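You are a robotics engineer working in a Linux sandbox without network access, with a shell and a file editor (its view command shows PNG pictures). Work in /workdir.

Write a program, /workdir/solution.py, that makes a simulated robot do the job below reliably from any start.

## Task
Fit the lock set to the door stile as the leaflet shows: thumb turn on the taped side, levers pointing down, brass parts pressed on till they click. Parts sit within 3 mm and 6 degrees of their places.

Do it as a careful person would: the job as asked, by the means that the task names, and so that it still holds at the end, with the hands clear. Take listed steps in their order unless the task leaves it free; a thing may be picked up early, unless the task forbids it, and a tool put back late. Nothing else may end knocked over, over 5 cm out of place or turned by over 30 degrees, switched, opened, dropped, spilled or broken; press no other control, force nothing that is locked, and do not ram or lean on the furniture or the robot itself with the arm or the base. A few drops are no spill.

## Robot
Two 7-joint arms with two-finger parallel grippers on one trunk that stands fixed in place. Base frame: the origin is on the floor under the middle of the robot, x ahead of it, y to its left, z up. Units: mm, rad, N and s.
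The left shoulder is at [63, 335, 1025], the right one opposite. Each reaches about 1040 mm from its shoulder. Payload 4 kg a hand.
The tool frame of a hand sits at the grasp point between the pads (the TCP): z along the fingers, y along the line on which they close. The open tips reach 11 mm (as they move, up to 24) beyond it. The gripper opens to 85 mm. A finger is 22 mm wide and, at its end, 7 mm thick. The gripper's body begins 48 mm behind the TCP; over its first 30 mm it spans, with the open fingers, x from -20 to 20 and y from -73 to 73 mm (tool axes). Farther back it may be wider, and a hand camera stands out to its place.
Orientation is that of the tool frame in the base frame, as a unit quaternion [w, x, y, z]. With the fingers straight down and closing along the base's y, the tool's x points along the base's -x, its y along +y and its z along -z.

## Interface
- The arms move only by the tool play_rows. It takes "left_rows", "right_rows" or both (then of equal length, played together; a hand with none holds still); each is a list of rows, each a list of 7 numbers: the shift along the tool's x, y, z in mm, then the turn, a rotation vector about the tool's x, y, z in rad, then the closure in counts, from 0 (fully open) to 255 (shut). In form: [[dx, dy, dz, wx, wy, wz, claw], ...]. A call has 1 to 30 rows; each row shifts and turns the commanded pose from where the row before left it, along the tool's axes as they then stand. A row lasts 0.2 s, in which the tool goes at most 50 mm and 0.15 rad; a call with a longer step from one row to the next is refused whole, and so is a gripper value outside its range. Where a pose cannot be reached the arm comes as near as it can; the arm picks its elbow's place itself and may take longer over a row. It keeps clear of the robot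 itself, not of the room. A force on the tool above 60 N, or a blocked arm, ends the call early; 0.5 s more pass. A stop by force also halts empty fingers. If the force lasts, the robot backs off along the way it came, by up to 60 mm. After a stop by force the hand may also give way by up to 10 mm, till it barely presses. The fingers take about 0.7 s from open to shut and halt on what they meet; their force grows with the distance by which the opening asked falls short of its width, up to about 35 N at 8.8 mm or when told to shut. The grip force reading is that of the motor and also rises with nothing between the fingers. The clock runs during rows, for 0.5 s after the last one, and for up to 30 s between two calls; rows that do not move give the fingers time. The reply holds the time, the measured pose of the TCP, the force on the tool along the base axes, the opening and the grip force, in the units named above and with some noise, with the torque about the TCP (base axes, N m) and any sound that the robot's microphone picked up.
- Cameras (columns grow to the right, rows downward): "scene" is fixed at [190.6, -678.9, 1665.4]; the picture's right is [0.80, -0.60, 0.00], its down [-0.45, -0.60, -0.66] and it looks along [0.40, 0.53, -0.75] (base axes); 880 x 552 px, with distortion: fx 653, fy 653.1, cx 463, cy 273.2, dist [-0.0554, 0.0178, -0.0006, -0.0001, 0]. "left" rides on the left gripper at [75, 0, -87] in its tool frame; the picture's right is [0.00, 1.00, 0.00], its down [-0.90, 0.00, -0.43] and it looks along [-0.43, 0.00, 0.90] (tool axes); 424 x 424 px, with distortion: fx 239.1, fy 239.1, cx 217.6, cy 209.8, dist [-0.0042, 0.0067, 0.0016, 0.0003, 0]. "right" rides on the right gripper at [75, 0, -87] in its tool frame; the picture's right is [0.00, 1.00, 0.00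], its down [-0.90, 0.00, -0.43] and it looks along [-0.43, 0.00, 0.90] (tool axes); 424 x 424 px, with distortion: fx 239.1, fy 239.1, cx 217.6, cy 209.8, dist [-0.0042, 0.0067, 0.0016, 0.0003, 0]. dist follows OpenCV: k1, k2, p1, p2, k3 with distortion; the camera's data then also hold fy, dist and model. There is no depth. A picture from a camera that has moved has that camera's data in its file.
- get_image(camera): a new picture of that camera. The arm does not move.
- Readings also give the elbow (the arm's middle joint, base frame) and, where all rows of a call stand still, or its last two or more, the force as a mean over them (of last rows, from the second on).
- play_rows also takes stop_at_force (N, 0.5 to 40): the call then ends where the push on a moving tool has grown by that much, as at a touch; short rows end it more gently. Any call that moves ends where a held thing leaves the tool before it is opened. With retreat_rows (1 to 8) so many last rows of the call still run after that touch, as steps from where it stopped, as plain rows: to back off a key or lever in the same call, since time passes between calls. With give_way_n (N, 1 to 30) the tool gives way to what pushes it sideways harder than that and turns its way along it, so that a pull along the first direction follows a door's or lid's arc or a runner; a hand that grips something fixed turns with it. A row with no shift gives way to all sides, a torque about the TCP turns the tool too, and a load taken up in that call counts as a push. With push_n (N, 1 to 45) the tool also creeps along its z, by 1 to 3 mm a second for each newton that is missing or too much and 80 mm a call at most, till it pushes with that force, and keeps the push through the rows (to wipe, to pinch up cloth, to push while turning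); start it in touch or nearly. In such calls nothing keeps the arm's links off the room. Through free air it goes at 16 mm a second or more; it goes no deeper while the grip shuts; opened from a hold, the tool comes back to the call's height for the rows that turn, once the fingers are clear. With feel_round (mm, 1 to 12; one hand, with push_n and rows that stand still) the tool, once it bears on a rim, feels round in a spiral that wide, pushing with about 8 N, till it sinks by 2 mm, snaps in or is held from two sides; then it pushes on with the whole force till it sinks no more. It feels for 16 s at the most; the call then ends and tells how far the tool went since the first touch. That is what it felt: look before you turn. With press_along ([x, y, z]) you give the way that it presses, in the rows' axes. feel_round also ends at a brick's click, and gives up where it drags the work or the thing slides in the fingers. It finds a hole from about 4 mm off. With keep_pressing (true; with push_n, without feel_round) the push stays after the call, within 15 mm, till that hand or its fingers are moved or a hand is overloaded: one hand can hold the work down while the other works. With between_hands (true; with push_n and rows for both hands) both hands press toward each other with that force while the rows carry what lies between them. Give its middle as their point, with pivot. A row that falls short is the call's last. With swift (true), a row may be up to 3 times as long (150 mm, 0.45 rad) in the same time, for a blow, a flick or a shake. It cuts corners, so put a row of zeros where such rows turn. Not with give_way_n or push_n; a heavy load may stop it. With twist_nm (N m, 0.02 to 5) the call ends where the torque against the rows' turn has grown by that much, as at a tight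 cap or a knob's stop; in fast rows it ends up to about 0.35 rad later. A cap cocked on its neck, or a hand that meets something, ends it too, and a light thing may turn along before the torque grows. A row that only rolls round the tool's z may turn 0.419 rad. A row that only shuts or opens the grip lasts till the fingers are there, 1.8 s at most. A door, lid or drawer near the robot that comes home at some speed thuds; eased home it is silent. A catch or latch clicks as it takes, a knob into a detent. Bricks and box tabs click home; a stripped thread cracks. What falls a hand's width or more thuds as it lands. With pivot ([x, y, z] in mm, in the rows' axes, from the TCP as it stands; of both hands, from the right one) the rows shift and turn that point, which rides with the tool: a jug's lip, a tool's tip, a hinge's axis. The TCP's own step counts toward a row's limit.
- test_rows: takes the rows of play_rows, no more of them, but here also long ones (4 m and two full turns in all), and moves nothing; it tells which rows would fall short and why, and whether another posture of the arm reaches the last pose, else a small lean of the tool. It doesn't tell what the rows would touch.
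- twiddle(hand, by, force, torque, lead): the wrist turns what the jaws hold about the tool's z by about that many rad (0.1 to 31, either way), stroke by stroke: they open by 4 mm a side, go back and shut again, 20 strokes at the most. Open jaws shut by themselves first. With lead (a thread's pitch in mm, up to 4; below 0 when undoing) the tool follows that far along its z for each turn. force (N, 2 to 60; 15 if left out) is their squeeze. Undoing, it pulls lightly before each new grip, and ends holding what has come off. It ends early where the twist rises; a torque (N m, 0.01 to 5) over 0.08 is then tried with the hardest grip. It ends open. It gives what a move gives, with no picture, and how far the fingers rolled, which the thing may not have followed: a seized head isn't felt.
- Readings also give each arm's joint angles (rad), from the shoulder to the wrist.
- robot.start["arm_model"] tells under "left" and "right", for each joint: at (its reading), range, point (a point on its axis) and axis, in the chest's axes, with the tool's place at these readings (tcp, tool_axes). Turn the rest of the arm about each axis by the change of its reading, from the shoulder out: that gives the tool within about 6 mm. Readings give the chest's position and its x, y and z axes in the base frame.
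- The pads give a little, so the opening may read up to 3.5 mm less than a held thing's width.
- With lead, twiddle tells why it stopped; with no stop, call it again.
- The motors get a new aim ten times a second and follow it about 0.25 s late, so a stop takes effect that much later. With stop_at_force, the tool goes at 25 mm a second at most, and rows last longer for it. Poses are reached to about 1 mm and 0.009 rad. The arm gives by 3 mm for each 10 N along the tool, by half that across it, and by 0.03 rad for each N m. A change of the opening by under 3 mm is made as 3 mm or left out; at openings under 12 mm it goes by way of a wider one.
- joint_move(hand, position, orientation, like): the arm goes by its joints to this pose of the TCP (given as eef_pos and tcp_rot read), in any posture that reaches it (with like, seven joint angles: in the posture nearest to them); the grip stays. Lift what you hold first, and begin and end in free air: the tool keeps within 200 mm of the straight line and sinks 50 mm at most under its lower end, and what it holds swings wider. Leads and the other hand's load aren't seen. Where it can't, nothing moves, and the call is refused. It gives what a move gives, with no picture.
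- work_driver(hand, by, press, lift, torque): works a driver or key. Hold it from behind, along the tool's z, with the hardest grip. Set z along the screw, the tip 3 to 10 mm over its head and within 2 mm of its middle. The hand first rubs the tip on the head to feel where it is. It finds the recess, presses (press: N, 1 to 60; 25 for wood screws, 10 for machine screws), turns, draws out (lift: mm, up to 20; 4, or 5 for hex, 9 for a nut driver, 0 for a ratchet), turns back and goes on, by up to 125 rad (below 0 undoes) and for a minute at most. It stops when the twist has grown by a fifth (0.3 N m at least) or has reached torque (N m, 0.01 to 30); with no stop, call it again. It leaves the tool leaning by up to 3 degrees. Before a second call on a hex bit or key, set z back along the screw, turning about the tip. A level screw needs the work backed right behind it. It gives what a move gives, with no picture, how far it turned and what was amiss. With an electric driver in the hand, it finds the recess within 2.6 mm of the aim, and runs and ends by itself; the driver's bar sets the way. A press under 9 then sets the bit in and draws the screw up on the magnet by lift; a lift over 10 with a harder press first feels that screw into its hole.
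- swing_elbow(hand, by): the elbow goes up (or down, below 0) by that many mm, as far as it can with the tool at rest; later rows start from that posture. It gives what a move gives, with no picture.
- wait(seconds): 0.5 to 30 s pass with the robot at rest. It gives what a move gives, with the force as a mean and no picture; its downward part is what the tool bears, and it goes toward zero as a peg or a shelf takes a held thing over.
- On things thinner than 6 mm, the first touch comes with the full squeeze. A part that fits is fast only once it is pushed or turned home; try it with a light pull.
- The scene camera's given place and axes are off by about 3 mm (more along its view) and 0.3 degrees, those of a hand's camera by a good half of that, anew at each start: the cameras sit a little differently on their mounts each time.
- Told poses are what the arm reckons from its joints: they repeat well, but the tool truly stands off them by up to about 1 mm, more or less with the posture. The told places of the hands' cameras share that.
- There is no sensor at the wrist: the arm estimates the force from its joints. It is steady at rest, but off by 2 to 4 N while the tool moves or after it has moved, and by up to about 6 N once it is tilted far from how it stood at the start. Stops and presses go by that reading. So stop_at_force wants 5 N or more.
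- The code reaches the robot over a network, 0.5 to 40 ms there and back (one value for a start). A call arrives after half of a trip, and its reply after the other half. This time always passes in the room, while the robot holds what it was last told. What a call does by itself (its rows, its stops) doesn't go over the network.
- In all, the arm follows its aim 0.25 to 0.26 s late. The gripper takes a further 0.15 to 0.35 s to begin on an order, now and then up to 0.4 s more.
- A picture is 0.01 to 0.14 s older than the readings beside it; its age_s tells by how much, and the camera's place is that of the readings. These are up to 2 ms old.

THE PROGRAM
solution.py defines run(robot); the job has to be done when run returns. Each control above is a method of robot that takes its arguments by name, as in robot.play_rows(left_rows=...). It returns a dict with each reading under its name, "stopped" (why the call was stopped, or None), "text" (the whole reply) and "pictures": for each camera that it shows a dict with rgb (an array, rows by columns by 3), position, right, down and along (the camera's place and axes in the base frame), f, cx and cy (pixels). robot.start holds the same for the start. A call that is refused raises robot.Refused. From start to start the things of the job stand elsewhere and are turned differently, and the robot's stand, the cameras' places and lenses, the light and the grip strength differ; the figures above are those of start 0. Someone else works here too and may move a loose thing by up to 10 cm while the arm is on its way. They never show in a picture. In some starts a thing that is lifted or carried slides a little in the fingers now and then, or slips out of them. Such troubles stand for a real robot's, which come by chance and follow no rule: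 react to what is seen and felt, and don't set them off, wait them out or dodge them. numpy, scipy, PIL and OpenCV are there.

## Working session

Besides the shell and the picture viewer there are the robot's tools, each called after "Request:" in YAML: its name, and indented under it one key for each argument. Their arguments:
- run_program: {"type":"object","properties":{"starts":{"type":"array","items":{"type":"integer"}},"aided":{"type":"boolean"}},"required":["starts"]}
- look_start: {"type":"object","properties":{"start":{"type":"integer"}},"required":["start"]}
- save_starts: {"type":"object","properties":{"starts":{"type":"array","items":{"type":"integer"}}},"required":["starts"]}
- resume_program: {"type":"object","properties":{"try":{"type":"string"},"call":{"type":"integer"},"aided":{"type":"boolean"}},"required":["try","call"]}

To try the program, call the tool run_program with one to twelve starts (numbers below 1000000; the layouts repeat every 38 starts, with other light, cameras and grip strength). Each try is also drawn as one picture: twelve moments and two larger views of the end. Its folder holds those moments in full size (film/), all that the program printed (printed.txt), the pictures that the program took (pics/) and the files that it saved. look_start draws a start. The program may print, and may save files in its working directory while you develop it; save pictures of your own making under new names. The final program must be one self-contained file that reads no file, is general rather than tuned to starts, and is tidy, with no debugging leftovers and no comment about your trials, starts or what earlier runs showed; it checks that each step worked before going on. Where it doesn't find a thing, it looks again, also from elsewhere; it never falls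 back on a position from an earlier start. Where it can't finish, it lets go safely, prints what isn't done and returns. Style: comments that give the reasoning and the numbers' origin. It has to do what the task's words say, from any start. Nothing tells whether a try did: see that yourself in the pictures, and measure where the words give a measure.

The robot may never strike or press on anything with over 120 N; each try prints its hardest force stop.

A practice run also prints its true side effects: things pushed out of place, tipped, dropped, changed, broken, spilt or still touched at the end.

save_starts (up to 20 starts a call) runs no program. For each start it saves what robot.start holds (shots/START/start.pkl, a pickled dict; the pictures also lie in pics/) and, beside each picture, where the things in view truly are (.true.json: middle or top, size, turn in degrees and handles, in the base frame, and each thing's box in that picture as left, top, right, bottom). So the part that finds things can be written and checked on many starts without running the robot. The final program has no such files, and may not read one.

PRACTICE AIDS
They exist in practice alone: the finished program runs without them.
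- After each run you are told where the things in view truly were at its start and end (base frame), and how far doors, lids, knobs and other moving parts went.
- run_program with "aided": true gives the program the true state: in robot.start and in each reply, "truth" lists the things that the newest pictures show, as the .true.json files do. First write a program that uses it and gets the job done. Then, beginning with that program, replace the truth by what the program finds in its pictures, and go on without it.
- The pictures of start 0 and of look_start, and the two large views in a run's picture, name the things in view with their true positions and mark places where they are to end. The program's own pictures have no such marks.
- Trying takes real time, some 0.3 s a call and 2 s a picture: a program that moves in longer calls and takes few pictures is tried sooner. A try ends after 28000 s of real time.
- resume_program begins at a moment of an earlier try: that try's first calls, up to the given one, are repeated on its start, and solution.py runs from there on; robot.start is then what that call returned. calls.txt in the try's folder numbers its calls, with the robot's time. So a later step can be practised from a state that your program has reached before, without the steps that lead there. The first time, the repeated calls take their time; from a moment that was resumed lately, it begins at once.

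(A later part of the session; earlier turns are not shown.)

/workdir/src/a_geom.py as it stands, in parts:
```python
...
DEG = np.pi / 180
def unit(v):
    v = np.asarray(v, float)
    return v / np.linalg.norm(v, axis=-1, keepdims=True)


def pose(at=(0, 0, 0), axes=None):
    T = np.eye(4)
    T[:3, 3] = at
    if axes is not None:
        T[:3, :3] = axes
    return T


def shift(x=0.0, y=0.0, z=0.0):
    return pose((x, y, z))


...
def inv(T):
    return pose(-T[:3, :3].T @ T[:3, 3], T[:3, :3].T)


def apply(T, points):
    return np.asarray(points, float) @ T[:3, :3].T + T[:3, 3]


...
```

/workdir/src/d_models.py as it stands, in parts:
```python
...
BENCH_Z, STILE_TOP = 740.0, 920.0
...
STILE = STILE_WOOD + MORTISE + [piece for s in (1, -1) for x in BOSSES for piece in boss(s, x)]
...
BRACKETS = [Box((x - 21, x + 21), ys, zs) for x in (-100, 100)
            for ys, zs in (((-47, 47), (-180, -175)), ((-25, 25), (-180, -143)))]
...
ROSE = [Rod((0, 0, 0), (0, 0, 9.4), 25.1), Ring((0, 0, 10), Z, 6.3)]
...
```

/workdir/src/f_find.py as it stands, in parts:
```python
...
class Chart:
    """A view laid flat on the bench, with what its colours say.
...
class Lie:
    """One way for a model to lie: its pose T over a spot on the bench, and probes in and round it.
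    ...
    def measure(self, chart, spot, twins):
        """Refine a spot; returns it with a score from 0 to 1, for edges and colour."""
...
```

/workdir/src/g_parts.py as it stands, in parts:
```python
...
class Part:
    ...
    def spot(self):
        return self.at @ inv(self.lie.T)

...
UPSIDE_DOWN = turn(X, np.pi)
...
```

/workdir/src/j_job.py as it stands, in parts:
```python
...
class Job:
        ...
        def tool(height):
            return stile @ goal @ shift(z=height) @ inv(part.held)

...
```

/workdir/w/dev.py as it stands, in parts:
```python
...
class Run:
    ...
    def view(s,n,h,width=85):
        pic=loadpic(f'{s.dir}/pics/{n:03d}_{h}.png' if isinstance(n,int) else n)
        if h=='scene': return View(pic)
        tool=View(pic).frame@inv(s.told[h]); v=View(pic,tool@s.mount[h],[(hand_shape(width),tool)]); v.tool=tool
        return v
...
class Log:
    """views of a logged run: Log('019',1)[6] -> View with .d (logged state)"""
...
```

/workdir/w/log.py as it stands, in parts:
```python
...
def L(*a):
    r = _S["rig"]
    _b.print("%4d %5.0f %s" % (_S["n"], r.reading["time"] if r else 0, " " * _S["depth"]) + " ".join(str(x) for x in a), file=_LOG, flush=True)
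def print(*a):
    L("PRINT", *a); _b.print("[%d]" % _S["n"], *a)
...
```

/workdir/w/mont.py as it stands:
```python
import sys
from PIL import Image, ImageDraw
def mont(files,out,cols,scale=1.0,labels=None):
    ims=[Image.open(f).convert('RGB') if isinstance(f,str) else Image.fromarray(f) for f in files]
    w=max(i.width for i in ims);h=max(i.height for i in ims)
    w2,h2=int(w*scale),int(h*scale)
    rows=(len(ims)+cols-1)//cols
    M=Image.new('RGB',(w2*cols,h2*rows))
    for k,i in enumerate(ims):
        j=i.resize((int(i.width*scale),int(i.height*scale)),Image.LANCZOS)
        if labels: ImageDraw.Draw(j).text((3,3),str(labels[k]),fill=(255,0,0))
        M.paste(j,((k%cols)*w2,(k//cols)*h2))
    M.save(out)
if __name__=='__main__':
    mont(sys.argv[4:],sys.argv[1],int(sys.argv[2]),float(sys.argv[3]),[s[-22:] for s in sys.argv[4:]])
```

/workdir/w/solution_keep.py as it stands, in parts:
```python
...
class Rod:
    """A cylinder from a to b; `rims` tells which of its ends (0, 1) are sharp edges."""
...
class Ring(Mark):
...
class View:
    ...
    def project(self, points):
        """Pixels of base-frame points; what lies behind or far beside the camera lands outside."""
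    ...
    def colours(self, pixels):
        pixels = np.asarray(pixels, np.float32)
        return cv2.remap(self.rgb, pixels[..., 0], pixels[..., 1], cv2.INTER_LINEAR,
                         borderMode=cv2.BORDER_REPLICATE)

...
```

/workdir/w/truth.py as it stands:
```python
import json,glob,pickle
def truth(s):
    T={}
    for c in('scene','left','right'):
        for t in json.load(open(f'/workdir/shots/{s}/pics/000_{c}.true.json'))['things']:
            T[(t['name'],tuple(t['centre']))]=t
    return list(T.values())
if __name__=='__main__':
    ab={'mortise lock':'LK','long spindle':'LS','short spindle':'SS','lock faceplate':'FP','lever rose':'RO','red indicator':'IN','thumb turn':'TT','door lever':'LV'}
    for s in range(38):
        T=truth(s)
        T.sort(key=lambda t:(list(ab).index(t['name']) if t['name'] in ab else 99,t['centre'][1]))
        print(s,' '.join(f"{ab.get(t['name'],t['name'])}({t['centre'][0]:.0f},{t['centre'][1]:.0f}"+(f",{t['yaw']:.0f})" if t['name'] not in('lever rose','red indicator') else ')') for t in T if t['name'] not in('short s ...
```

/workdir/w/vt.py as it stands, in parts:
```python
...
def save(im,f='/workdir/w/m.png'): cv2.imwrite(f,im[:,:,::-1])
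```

View /tmp/m.png

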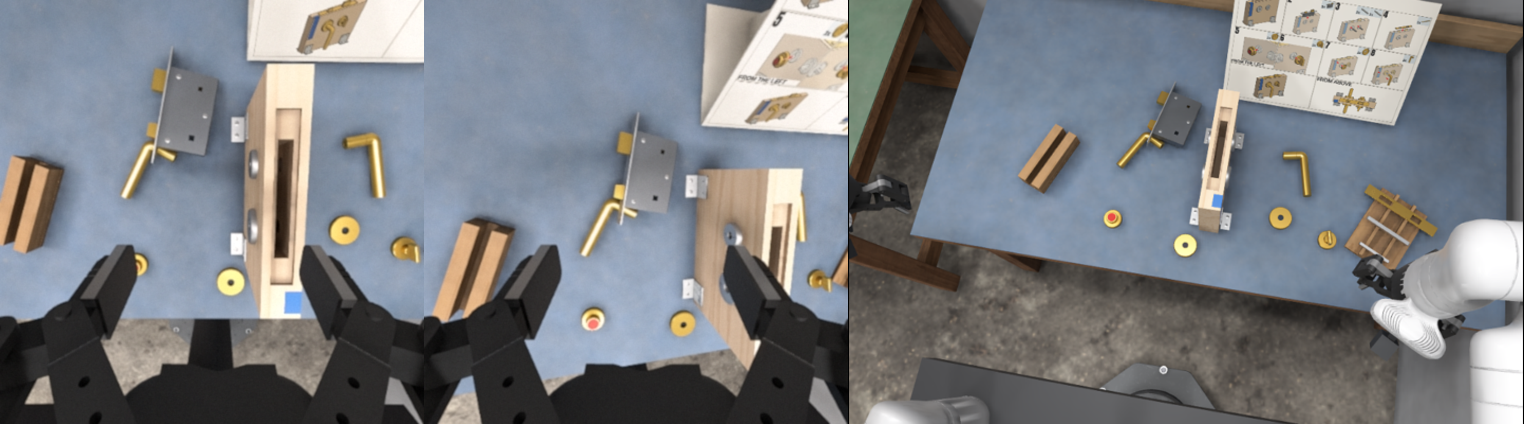

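```bash
cd /workdir/w && cat fl.py; sed -n '50,200p' dev.py | grep -n "def \|class " ; sed -n '/^class Ring/,/^def /p;/^class Mark/,/^class /p;/^class Rod/,/^class /p' ../src/c_vision.py; grep -n "def fit" -A28 ../src/c_vision.py
```

```text
from dev import *
import glob
res=[]
for f in sorted(glob.glob('/workdir/runs/0[23][2-8]_*/views.pkl')):
    run,st=f.split('/')[-2].split('_start')
    if run not in ('028','032'): continue
    lg=Log(run,st)
    for i,d in enumerate(lg.d):
        for n,at,held,place in d['parts']:
            if n=='rose' and held is not None and d['file']:
                v=lg[i]; at=v.tool@held
                rim = fit(ROSE[:1], at, [v], (2, 1, 2, 1, 3, 1), reach=6)[0]
                s=[round(fit([Ring((0, 0, z), Z, 6.3)], rim, [v], (0.7, 0.7, 0.7, 0.1, 0.1, 0.1), reach=3)[1],2) for z in (9, 1)]
                res.append((round(s[0]-s[1],2),st,i,s))
res.sort(); print(len(res)); print(res[:14]); print(res[len(res)//2])
1:def calib(pic):
4:class Run:
5:    def __init__(s,name):
13:    def files(s,h): return sorted(glob.glob(f'{s.dir}/pics/*_{h}.png'))
14:    def view(s,n,h,width=85):
19:def ortho(v,T,xr,yr,res):
24:class Fake:
25:    class Refused(Exception): pass
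26:    def __init__(s,st=0): s.start=pickle.load(open(f'/workdir/shots/{st}/start.pkl','rb'))
27:def setj(arm,q):
30:def survey(run):
38:def truepose(t):
46:class Log:
48:    def __init__(s,run,st):
52:    def __len__(s): return len(s.d)
53:    def __getitem__(s,i):
55:def items(v):
61:def tile(ims,cols,size=None):
class Rod:
    """A cylinder from a to b; `rims` tells which of its ends (0, 1) are sharp edges."""

    def __init__(self, a, b, radius, rims=(0, 1), drawn=True):
        way = np.subtract(b, a, dtype=float)
        self.frame = aim(a, way, np.eye(3)[np.argmin(np.abs(way))])
        self.length, self.radius, self.rims, self.drawn = np.linalg.norm(way), radius, rims, drawn
        self.low, self.high = np.array([(-radius, -radius, 0), (radius, radius, self.length)])

    def edges(self, eye, step):
        for end in self.rims:
            yield circle(self.frame @ shift(z=end * self.length), self.radius, step)
        x, y, _ = apply(inv(self.frame), eye)
        if np.hypot(x, y) > self.radius:
            for side in (-1, 1):
                t = np.arctan2(y, x) + side * np.arccos(self.radius / np.hypot(x, y))
                foot = self.radius * np.array([np.cos(t), np.sin(t), 0])
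                yield line(*apply(self.frame, [foot, foot + self.length * Z]), step)

    def hides(self, eye, points, grow):
        eye, points = apply(inv(self.frame), eye), apply(inv(self.frame), points)
        way = points - eye
        a = np.maximum((way[..., :2] ** 2).sum(-1), 1e-9)
        b = way[..., :2] @ eye[:2]
        root = np.sqrt(np.maximum(b * b - a * (eye[:2] @ eye[:2] - (self.radius + grow) ** 2), 0))
        near, far = slab(eye[2], way[..., 2], -grow, self.length + grow)
        near, far = np.maximum(near, (-b - root) / a), np.minimum(far, (-b + root) / a)
        return np.maximum(near, 0) < np.minimum(far, 1)


class Mark:
class Mark:
    """Edges without a body: the rim of a hole, the border of a tape."""

    drawn = True

    def hides(self, eye, points, grow):
        return np.zeros(points.shape[:-1], bool)


class Ring(Mark):
class Ring(Mark):
    def __init__(self, at, axis, radius):
        self.frame, self.radius = aim(at, axis, np.eye(3)[np.argmin(np.abs(axis))]), radius

    def edges(self, eye, step):
        yield circle(self.frame, self.radius, step)


class Path(Mark):
    def __init__(self, *corners):
        self.corners, self.frame = corners, np.eye(4)

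    def edges(self, eye, step):
        for a, b in zip(self.corners, self.corners[1:]):
            yield line(*apply(self.frame, [a, b]), step)


def posed(model, T):
246:def fit(model, T, views, slack, reach=6.0, screens=()):
247-    """Refine the pose T of a model on the views.
248-
249-    `slack` holds how far the pose may be off, along and about its own axes (mm, degrees), and
250-    `reach` how far (px) from the drawn edges the real ones are sought.  Returns the pose and the
251-    share of the model's visible outline that lies on an edge.
252-    """
253-    start, stiffness = T, 1 / np.maximum(np.multiply(slack, [1, 1, 1, DEG, DEG, DEG]), 1e-6) ** 2
254-    widths = [w for w in (12.0, 8.0, 5.0, 3.0, 2.0, 1.3) if w < reach] + [0.8, 0.6]
255-    for width in widths:
256-        traces = [Trace(view, model, T, np.ceil(2 * width + 1), screens) for view in views]
257-        traces = [trace for trace in traces if trace.count]
258-        if sum(trace.count for trace in traces) < 12:
259-            return start, 0.0
260-        for _ in range(4):
261-            off = inv(start) @ T
262-            H, g = np.diag(stiffness), -stiffness * np.r_[off[:3, 3], rotvec(off)]
263-            for trace in traces:
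264-                miss, weight, slopes = trace.match(T, width)
265-                slopes = slopes @ T[:3, :3]
266-                J = np.hstack([slopes, np.cross(trace.local, slopes)])
267-                # Neighbouring points share their errors, so each counts as if 1.5 widths unsure.
268-                weight = weight / (1.5 * width) ** 2
269-                H, g = H + J.T @ (weight[:, None] * J), g + J.T @ (weight * miss)
270-            step = np.linalg.solve(H, g)
271-            T = T @ shift(*step[:3]) @ turn(step[3:])
272-    return T, float(np.concatenate([trace.match(T, 0.8)[1] for trace in traces]).mean())
273-
274-
```

```bash
cd /workdir/w && sed -n '95,115p' dev.py; cat > ro1.py <<'E'
# data set: roses held by the viewing hand just after a pick, with the true way up
from dev import *
out=[]
for f in sorted(glob.glob('/workdir/runs/0*_start*/views.pkl')):
    run,st=f.split('/')[-2].split('_start')
    if int(run)<28: continue
    try: lg=Log(run,st)
    except Exception as e: continue
    D=lg.d
    for i,d in enumerate(D):
        for j,(n,at,held,place) in enumerate(d['parts']):
            if n!='rose' or held is None or not d['file'] or i<2: continue
            prev=D[i-1]['parts'][j]
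            if prev[1] is None or D[i-1]['arm']!=d['arm']: continue
            T=d['tool']@held
            if abs(T[2,2])<.8: continue
            tr=[q for k in (i-1,i-2,i) for q in (D[k]['truth'] or []) if isinstance(q,dict) and 'rose' in q['name'] and np.linalg.norm(np.array(q['centre'][:2])-prev[1][:2,3])<15]
            out.append((run,st,i,j,int(T[2,2]>0),tr[0]['tilt'] if tr else None,round(float(np.arcsin(held[0,2])/DEG))))
pickle.dump(out,open('ro1.pkl','wb'))
print(len(out)); print(' '.join('%s:%s:%d b%d t%s l%d |'%(r,s,i,b,t,l) for r,s,i,j,b,t,l in out))
E
python ro1.py
```

```text
class Log:
    """views of a logged run: Log('019',1)[6] -> View with .d (logged state)"""
    def __init__(s,run,st):
        s.dir=f'/workdir/runs/{run}_start{st}'; s.d=pickle.load(open(s.dir+'/views.pkl','rb'))
        fs={h:sorted(glob.glob(f'{s.dir}/pics/*_{h}.png'),key=lambda f:int(f.split('/')[-1].split('_')[0])) for h in('left','right')}
        for d in s.d: d['file']=fs[d['arm']].pop(0) if fs[d['arm']] else None
    def __len__(s): return len(s.d)
    def __getitem__(s,i):
        d=s.d[i]; v=View(loadpic(d['file']),d['frame'],[(hand_shape(d['width']),d['tool'])]); v.d=d; v.tool=d['tool']; return v
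def items(v):
    out=[]
    for n,at,held,place in v.d['parts']:
        T=at if at is not None else v.d['stile']@place if place is not None else v.tool@held if held is not None else None
        if T is not None: out.append((KINDS[n].model,T))
    return out
def tile(ims,cols,size=None):
    if size: ims=[cv2.resize(i,(size,size),interpolation=cv2.INTER_AREA) for i in ims]
    h=max(i.shape[0] for i in ims); w=max(i.shape[1] for i in ims)
    ims=[np.pad(i,((0,h-i.shape[0]),(0,w-i.shape[1]),(0,0))) for i in ims]
    while len(ims)%cols: ims.append(ims[0]*0)
    save(np.vstack([np.hstack(ims[i:i+cols]) for i in range(0,len(ims),cols)]))
55
050:526:67 b1 t0 l45 | 050:537:82 b1 t0 l-12 | 050:541:76 b1 t4 l45 | 054:550:61 b1 t180 l-12 | 054:550:64 b0 t180 l0 | 054:552:67 b1 t0 l-23 | 054:553:74 b1 t0 l-12 | 054:554:70 b1 t0 l12 | 056:563:61 b1 t0 l-12 | 056:563:73 b1 t0 l-12 | 061:585:70 b1 t180 l-12 | 061:585:73 b0 t180 l45 | 061:585:76 b1 t180 l-12 | 061:585:79 b0 t180 l45 | 061:585:82 b1 t180 l-12 | 061:585:85 b0 t180 l45 | 061:585:88 b1 t180 l-12 | 061:585:91 b0 t180 l45 | 061:585:94 b1 t180 l-12 | 061:585:97 b0 t180 l45 | 061:585:100 b1 t180 l-12 | 061:585:103 b0 t180 l45 | 061:585:106 b1 t180 l-12 | 061:585:109 b0 t180 l45 | 061:585:112 b1 t180 l-12 | 061:585:115 b0 t180 l45 | 061:585:118 b1 t180 l-12 | 061:585:121 b0 t180 l45 | 061:585:124 b1 t180 l-12 | 061:588:69 b1 t180 l12 | 061:588:85 b1 t180 l-12 | 061:588:88 b0 t180 l45 | 061:588:91 b1 tNone l-12 | 061:588:94 b0 t180 l45 | 061:588:97 b1 t180 l-12 | 061:588:100 b0 t180 l45 | 061:588:106 b1 t180 l-12 | 061:588:109 b0 t180 l45 | 061:588:112 b1 t180 l-12 | 061:588:115 b0 t180 l45 | 061:588:119 b0 t180 l45 | 061:588:125 b1 t180 l-12 | 061:588:128 b0 t180 l45 | 061:588:131 b1 tNone l-12 | 061:589:67 b1 t0 l-34 | 061:589:70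 b1 t0 l12 | 061:589:88 b1 t180 l-12 | 061:589:91 b0 t179 l34 | 061:589:95 b0 t180 l34 | 061:592:61 b1 t180 l-34 | 061:592:64 b0 t180 l34 | 061:592:69 b0 t180 l34 | 061:592:74 b0 t180 l34 | 061:592:79 b0 t180 l34 | 061:592:84 b0 t180 l34 |
```

```bash
cd /workdir/w && cat > ro2.py <<'E'
from dev import *
R=pickle.load(open('ro1.pkl','rb'))
pick=[('050','526',67),('050','537',82),('054','552',67),('054','554',70),('061','589',67),('061','588',69),('061','585',70),('061','585',73),('061','592',61),('061','592',64)]
ims=[[],[],[]]
for run,st,i in pick:
    lg=Log(run,st); j=[r[3] for r in R if r[:3]==(run,st,i)][0]
    for row,k in enumerate((i-2,i-1,i)):
        v=lg[k]; T=v.tool@v.d['parts'][j][2] if k==i else lg.d[i-1]['parts'][j][1]
        c=v.project(apply(T,(0,0,5))[None])[0]; r=34*239/np.linalg.norm(v.eye-T[:3,3])
        M=np.array([[r/62,0,c[0]-r],[0,r/62,c[1]-r]])
        ims[row].append(cv2.warpAffine(np.clip(v.rgb,0,255).astype(np.uint8),M,(124,124),flags=cv2.INTER_CUBIC|cv2.WARP_INVERSE_MAP))
Image=__import__('PIL.Image').Image
Image.fromarray(np.vstack([np.hstack(r) for r in ims])).resize((1550,465),Image.BICUBIC).save('/tmp/m.png')
E
python ro2.py
```

```text
(no output)
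```

View /tmp/m.png

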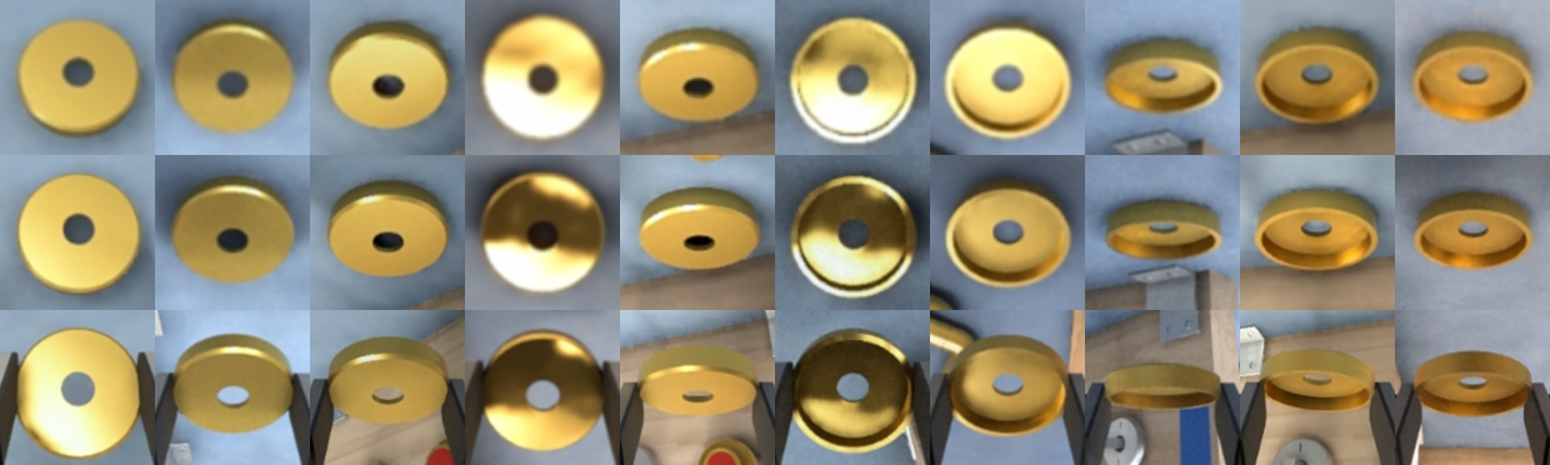

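```bash
cd /workdir/w && cat > ro3.py <<'E'
# data set: close views of roses on the bench, with truth
from dev import *
out=[]
for f in sorted(glob.glob('/workdir/runs/0*_start*/views.pkl')):
    run,st=f.split('/')[-2].split('_start')
    if int(run)<50: continue
    lg=Log(run,st); D=lg.d
    for i,d in enumerate(D):
        if not d['file'] or i<2: continue
        for j,(n,at,held,place) in enumerate(d['parts']):
            if n!='rose' or at is None: continue
            loc=apply(inv(d['tool']),at[:3,3])
            if np.hypot(*loc[:2])>30 or not 50<loc[2]<160: continue
            tr=[q for q in (d['truth'] or []) if isinstance(q,dict) and 'rose' in q['name'] and np.linalg.norm(np.array(q['centre'][:2])-at[:2,3])<15]
            if tr and (tr[0]['tilt']<8 or tr[0]['tilt']>172):
                v=lg[i]; v.rgb=v.rgb
                out.append(dict(id=(run,st,i),at=at,true=np.array(tr[0]['centre']),hollow=tr[0]['tilt']>90,near=loc[2]<100))
pickle.dump(out,open('ro3.pkl','wb'))
print(len(out),sum(o['hollow'] for o in out))
E
python ro3.py; cat > ro4.py <<'E'
from dev import *
S=pickle.load(open('ro3.pkl','rb')); logs={}
UP=Lie(ROSE,np.eye(4),0)
R_IN=float(sys.argv[1]) if len(sys.argv)>1 else 22.3
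DOWN=Lie([Rod((0,0,0),(0,0,10),25.1),Ring((0,0,0),Z,R_IN)],shift(z=10)@UPSIDE_DOWN,0)
def wall(view,spot):
    top=spot@shift(z=10); away=apply(inv(top),view.eye)[:2]; a=np.arctan2(-away[1],-away[0])+np.linspace(-1.2,1.2,25)
    r=np.arange(18,24.1,.5)
    P=apply(top,np.stack([r[:,None]*np.cos(a),r[:,None]*np.sin(a),0*r[:,None]*a],-1))
    c=view.colours(view.project(P)); L=np.log(c[...,0]+c[...,1]+20)
    step=L[5:]-L[:-5]
    return np.median(step.max(0))
res=[]
for o in S:
    run,st,i=o['id']; lg=logs.get((run,st)) or logs.setdefault((run,st),Log(run,st)); v=lg[i]
    ch=Chart(v,v.d['stile'],[(STILE+BRACKETS,v.d['stile'])]); s0=pose((*o['at'][:2,3],BENCH_Z))
    su,qu=UP.measure(ch,s0,(0,)); sd,qd=DOWN.measure(ch,s0,(0,))
    el=np.degrees(np.arcsin(unit(v.eye-o['true'])[2]))
    res.append((o['hollow'],o['near'],el,qu,qd,wall(v,su),wall(v,sd),np.linalg.norm(su[:2,3]-o['true'][:2]),np.linalg.norm(sd[:2,3]-o['true'][:2]),int(run),int(st),i))
A=np.array(res,float); np.save('ro4.npy',A)
for h in (0,1):
  for n in (0,1):
    B=A[(A[:,0]==h)&(A[:,1]==n)]; print('hollow',h,'near',n,len(B))
    for name,x in (('el',B[:,2]),('qd-qu',B[:,4]-B[:,3]),('wall up',B[:,5]),('wall dn',B[:,6]),('err up',B[:,7]),('err dn',B[:,8])): print('   ',name,np.percentile(x,[0,5,25,50,75,95,100]))
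E
time python ro4.py
```

```text
290 68
hollow 0 near 0 122
    el [38.78 49.34 59.92 61.04 81.31 84.71 87.08]
    qd-qu [-0.48 -0.43 -0.3  -0.27 -0.25 -0.19  0.  ]
    wall up [-0.02 -0.01 -0.    0.    0.    0.01  0.03]
    wall dn [-0.02 -0.01 -0.    0.    0.    0.01  0.03]
    err up [0.19 0.37 0.86 1.57 2.11 3.38 9.22]
    err dn [0.15 0.47 1.04 1.69 2.32 3.22 5.86]
hollow 0 near 1 100
    el [32.25 42.66 51.82 52.67 74.03 83.29 85.41]
    qd-qu [-0.46 -0.41 -0.3  -0.26 -0.23 -0.17 -0.13]
    wall up [-0.06 -0.01 -0.    0.    0.    0.02  0.07]
    wall dn [-0.06 -0.01 -0.    0.    0.01  0.03  0.07]
    err up [0.33 0.46 1.13 1.76 2.46 3.97 4.59]
    err dn [0.37 0.47 1.41 2.11 3.06 4.42 5.61]
hollow 1 near 0 34
    el [28.09 28.2  28.45 59.79 60.26 60.62 83.13]
    qd-qu [-0.1  -0.09 -0.08 -0.07 -0.06 -0.    0.  ]
    wall up [-0.    0.09  0.13  0.19  0.28  0.32  0.35]
    wall dn [-0.15 -0.05 -0.02  0.04  0.14  0.19  0.24]
    err up [0.31 0.32 0.87 1.8  2.67 3.51 3.61]
    err dn [0.64 1.06 1.94 3.57 4.38 5.13 5.18]
hollow 1 near 1 34
    el [20.5  20.63 20.94 51.84 52.28 52.95 74.34]
    qd-qu [-0.14 -0.13 -0.1  -0.07 -0.04  0.03  0.08]
    wall up [-0.02  0.06  0.12  0.27  0.55  0.64  0.64]
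    wall dn [-0.02  0.05  0.13  0.28  0.83  0.89  0.92]
    err up [0.21 0.27 1.03 1.66 2.48 3.28 5.15]
    err dn [0.23 0.69 1.01 1.72 3.47 4.38 4.8 ]
real	4m58.288s
user	8m46.739s
sys	0m27.554s
```

```bash
cd /workdir/w && export OMP_NUM_THREADS=1 OPENBLAS_NUM_THREADS=1 && cat > ro5.py <<'E'
from dev import *
S=pickle.load(open('ro3.pkl','rb')); logs={}; out=[]
UP=Lie(ROSE,np.eye(4),0)
for o in S[int(sys.argv[1])::2]:
    run,st,i=o['id']; lg=logs.get((run,st)) or logs.setdefault((run,st),Log(run,st)); v=lg[i]
    ch=Chart(v,v.d['stile'],[(STILE+BRACKETS,v.d['stile'])])
    su,qu=UP.measure(ch,pose((*o['at'][:2,3],BENCH_Z)),(0,)); out.append(dict(o,su=su,q=qu))
pickle.dump(out,open(f'ro5_{sys.argv[1]}.pkl','wb'))
E
python ro5.py 0 & python ro5.py 1; wait
cat > ro6.py <<'E'
from dev import *
S=pickle.load(open('ro5_0.pkl','rb'))+pickle.load(open('ro5_1.pkl','rb')); logs={}
def feats(view,spot):
    top=spot@shift(z=10); away=apply(inv(top),view.eye)[:2]; a=np.arctan2(-away[1],-away[0])+np.linspace(-1.4,1.4,29)
    r=np.arange(11,24.1,.5)
    P=apply(top,np.stack([r[:,None]*np.cos(a),r[:,None]*np.sin(a),0*r[:,None]*a],-1))
    c=view.colours(view.project(P)); L=np.log(c[...,0]+c[...,1]+20); G=np.log(c[...,1]+10)
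    f={}
    f['step']=np.median((L[5:]-L[:-5])[14:].max(0))
    for name,M in (('L',L),('G',G)):
        for k in (4,6):
            dip=np.minimum(M[2*k:],M[:-2*k])-M[k:-k]
            f['dip%s%d'%(name,k)]=np.median(dip.max(0))
            f['curv%s%d'%(name,k)]=np.median((M[2*k:]+M[:-2*k]-2*M[k:-k]).max(0))
        f['well'+name]=np.median((np.minimum(np.maximum.accumulate(M,0),np.maximum.accumulate(M[::-1],0)[::-1])-M).max(0))
        f['well75'+name]=np.percentile((np.minimum(np.maximum.accumulate(M,0),np.maximum.accumulate(M[::-1],0)[::-1])-M).max(0),70)
        f['rise'+name]=np.median((np.maximum.accumulate(M[::-1],0)[::-1]-M)[12:].max(0))
    return f
F=[]
for o in S:
    run,st,i=o['id']; lg=logs.get((run,st)) or logs.setdefault((run,st),Log(run,st)); v=lg[i]
    o['el']=np.degrees(np.arcsin(unit(v.eye-o['true'])[2])); F.append(feats(v,o['su']))
for k in F[0]:
    x=np.array([f[k] for f in F]); h=np.array([o['hollow'] for o in S]); el=np.array([o['el'] for o in S])
    print('%-8s'%k,'up',np.percentile(x[~h],[50,95,99,100]).round(3).tolist(),'hollow>35',np.sort(x[h&(el>35)])[:5].round(3).tolist(),'<35',np.percentile(x[h&(el<=35)],[0,10,50]).round(3).tolist())
k='wellG'
print([(o['id'],round(o['el']),round(f[k],3),round(o['q'],2)) for o,f in zip(S,F) if (o['hollow'] and f[k]<.08) or (not o['hollow'] and f[k]>.025)])
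E
python ro6.py
```

```text
step     up [0.001, 0.016, 0.025, 0.067] hollow>35 [-0.02199999988079071, -0.0, 0.08299999684095383, 0.09099999815225601, 0.09399999678134918] <35 [0.046, 0.096, 0.142]
dipL4    up [0.002, 0.006, 0.012, 0.02] hollow>35 [0.0020000000949949026, 0.004999999888241291, 0.01899999938905239, 0.01899999938905239, 0.02199999988079071] <35 [-0.024, -0.018, -0.0]
curvL4   up [0.008, 0.025, 0.108, 0.142] hollow>35 [0.00800000037997961, 0.054999999701976776, 0.09399999678134918, 0.11900000274181366, 0.12099999934434891] <35 [0.038, 0.064, 0.081]
dipL6    up [0.001, 0.006, 0.014, 0.021] hollow>35 [-0.0020000000949949026, 0.0, 0.006000000052154064, 0.03200000151991844, 0.0430000014603138] <35 [-0.056, -0.042, -0.014]
curvL6   up [0.008, 0.025, 0.153, 0.217] hollow>35 [0.0020000000949949026, 0.003000000026077032, 0.15000000596046448, 0.1899999976158142, 0.20200000703334808] <35 [0.045, 0.069, 0.101]
wellL    up [0.003, 0.009, 0.031, 0.057] hollow>35 [0.057999998331069946, 0.13199999928474426, 0.13199999928474426, 0.14399999380111694, 0.1550000011920929] <35 [0.0, 0.0, 0.016]
well75L  up [0.004, 0.013, 0.069, 0.109] hollow>35 [0.09399999678134918, 0.1599999964237213, 0.25200000405311584, 0.38100001215934753, 0.38100001215934753] <35 [0.001, 0.006, 0.081]
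riseL    up [0.002, 0.026, 0.043, 0.095] hollow>35 [0.057999998331069946, 0.1340000033378601, 0.13600000739097595, 0.14300000667572021, 0.1550000011920929] <35 [0.09, 0.178, 0.29]
dipG4    up [0.002, 0.007, 0.012, 0.022] hollow>35 [0.003000000026077032, 0.004999999888241291, 0.02199999988079071, 0.027000000700354576, 0.02800000086426735] <35 [-0.026, -0.012, 0.01]
curvG4   up [0.01, 0.031, 0.128, 0.167] hollow>35 [0.008999999612569809, 0.09600000083446503, 0.1120000034570694, 0.1379999965429306, 0.14900000393390656] <35 [0.063, 0.087, 0.119]
dipG6    up [0.001, 0.006, 0.02, 0.023] hollow>35 [-0.004999999888241291, 0.0010000000474974513, 0.013000000268220901, 0.03700000047683716, 0.04800000041723251] <35 [-0.062, -0.037, -0.003]
curvG6   up [0.011, 0.031, 0.166, 0.236] hollow>35 [-0.004000000189989805, 0.003000000026077032, 0.1770000010728836, 0.21699999272823334, 0.2329999953508377] <35 [0.103, 0.116, 0.16]
wellG    up [0.003, 0.011, 0.04, 0.076] hollow>35 [0.06800000369548798, 0.15800000727176666, 0.18299999833106995, 0.21199999749660492, 0.21299999952316284] <35 [0.001, 0.007, 0.021]
well75G  up [0.005, 0.017, 0.085, 0.121] hollow>35 [0.10199999809265137, 0.19300000369548798, 0.31200000643730164, 0.46799999475479126, 0.4690000116825104] <35 [0.016, 0.022, 0.099]
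riseG    up [0.003, 0.039, 0.056, 0.121] hollow>35 [0.06800000369548798, 0.18799999356269836, 0.22599999606609344, 0.25, 0.25099998712539673] <35 [0.237, 0.306, 0.429]
[(('050', '542', 73), 85, np.float32(0.032), np.float64(0.85)), (('056', '567', 57), 85, np.float32(0.076), np.float64(0.79)), (('056', '567', 68), 75, np.float32(0.054), np.float64(0.74)), (('056', '573', 80), 84, np.float32(0.041), np.float64(0.8)), (('061', '582', 63), 75, np.float32(0.036), np.float64(0.75)), (('061', '585', 72), 21, np.float32(0.02), np.float64(0.48)), (('061', '585', 78), 21, np.float32(0.008), np.float64(0.51)), (('061', '585', 84), 21, np.float32(0.013), np.float64(0.48)), (('061', '585', 96), 21, np.float32(0.013), np.float64(0.47)), (('061', '585', 102), 20, np.float32(0.001), np.float64(0.5)), (('061', '585', 108), 21, np.float32(0.006), np.float64(0.49)), (('061', '585', 114), 21, np.float32(0.007), np.float64(0.48)), (('061', '585', 120), 21, np.float32(0.007), np.float64(0.47)), (('061', '588', 99), 21, np.float32(0.057), np.float64(0.49)), (('061', '588', 114), 21, np.float32(0.062), np.float64(0.51)), (('061', '588', 127), 21, np.float32(0.049), np.float64(0.5)), (('061', '589', 94), 32, np.float32(0.058), np.float64(0.52)), (('061', '585', 71), 29, np.float32(0.008), np.float64(0.5)), (('061', '585', 77), 28, np.float32(0.025), np.float64(0.54)), (('061', '585', 83), 28, np.float32(0.045), np.float64(0.55)), (('061', '585', 95), 28, np.float32(0.018), np.float64(0.51)), (('061', '585', 101), 28, np.float32(0.021), np.float64(0.51)), (('061', '585', 107), 28, np.float32(0.04), np.float64(0.53)), (('061', '585', 113), 28, np.float32(0.019), np.float64(0.53)), (('061', '585', 119), 28, np.float32(0.01), np.float64(0.51)), (('061', '588', 67), 83, np.float32(0.068), np.float64(0.8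)), (('061', '592', 60), 31, np.float32(0.008), np.float64(0.48)), (('061', '592', 78), 32, np.float32(0.044), np.float64(0.48)), (('061', '592', 83), 31, np.float32(0.058), np.float64(0.49))]
```

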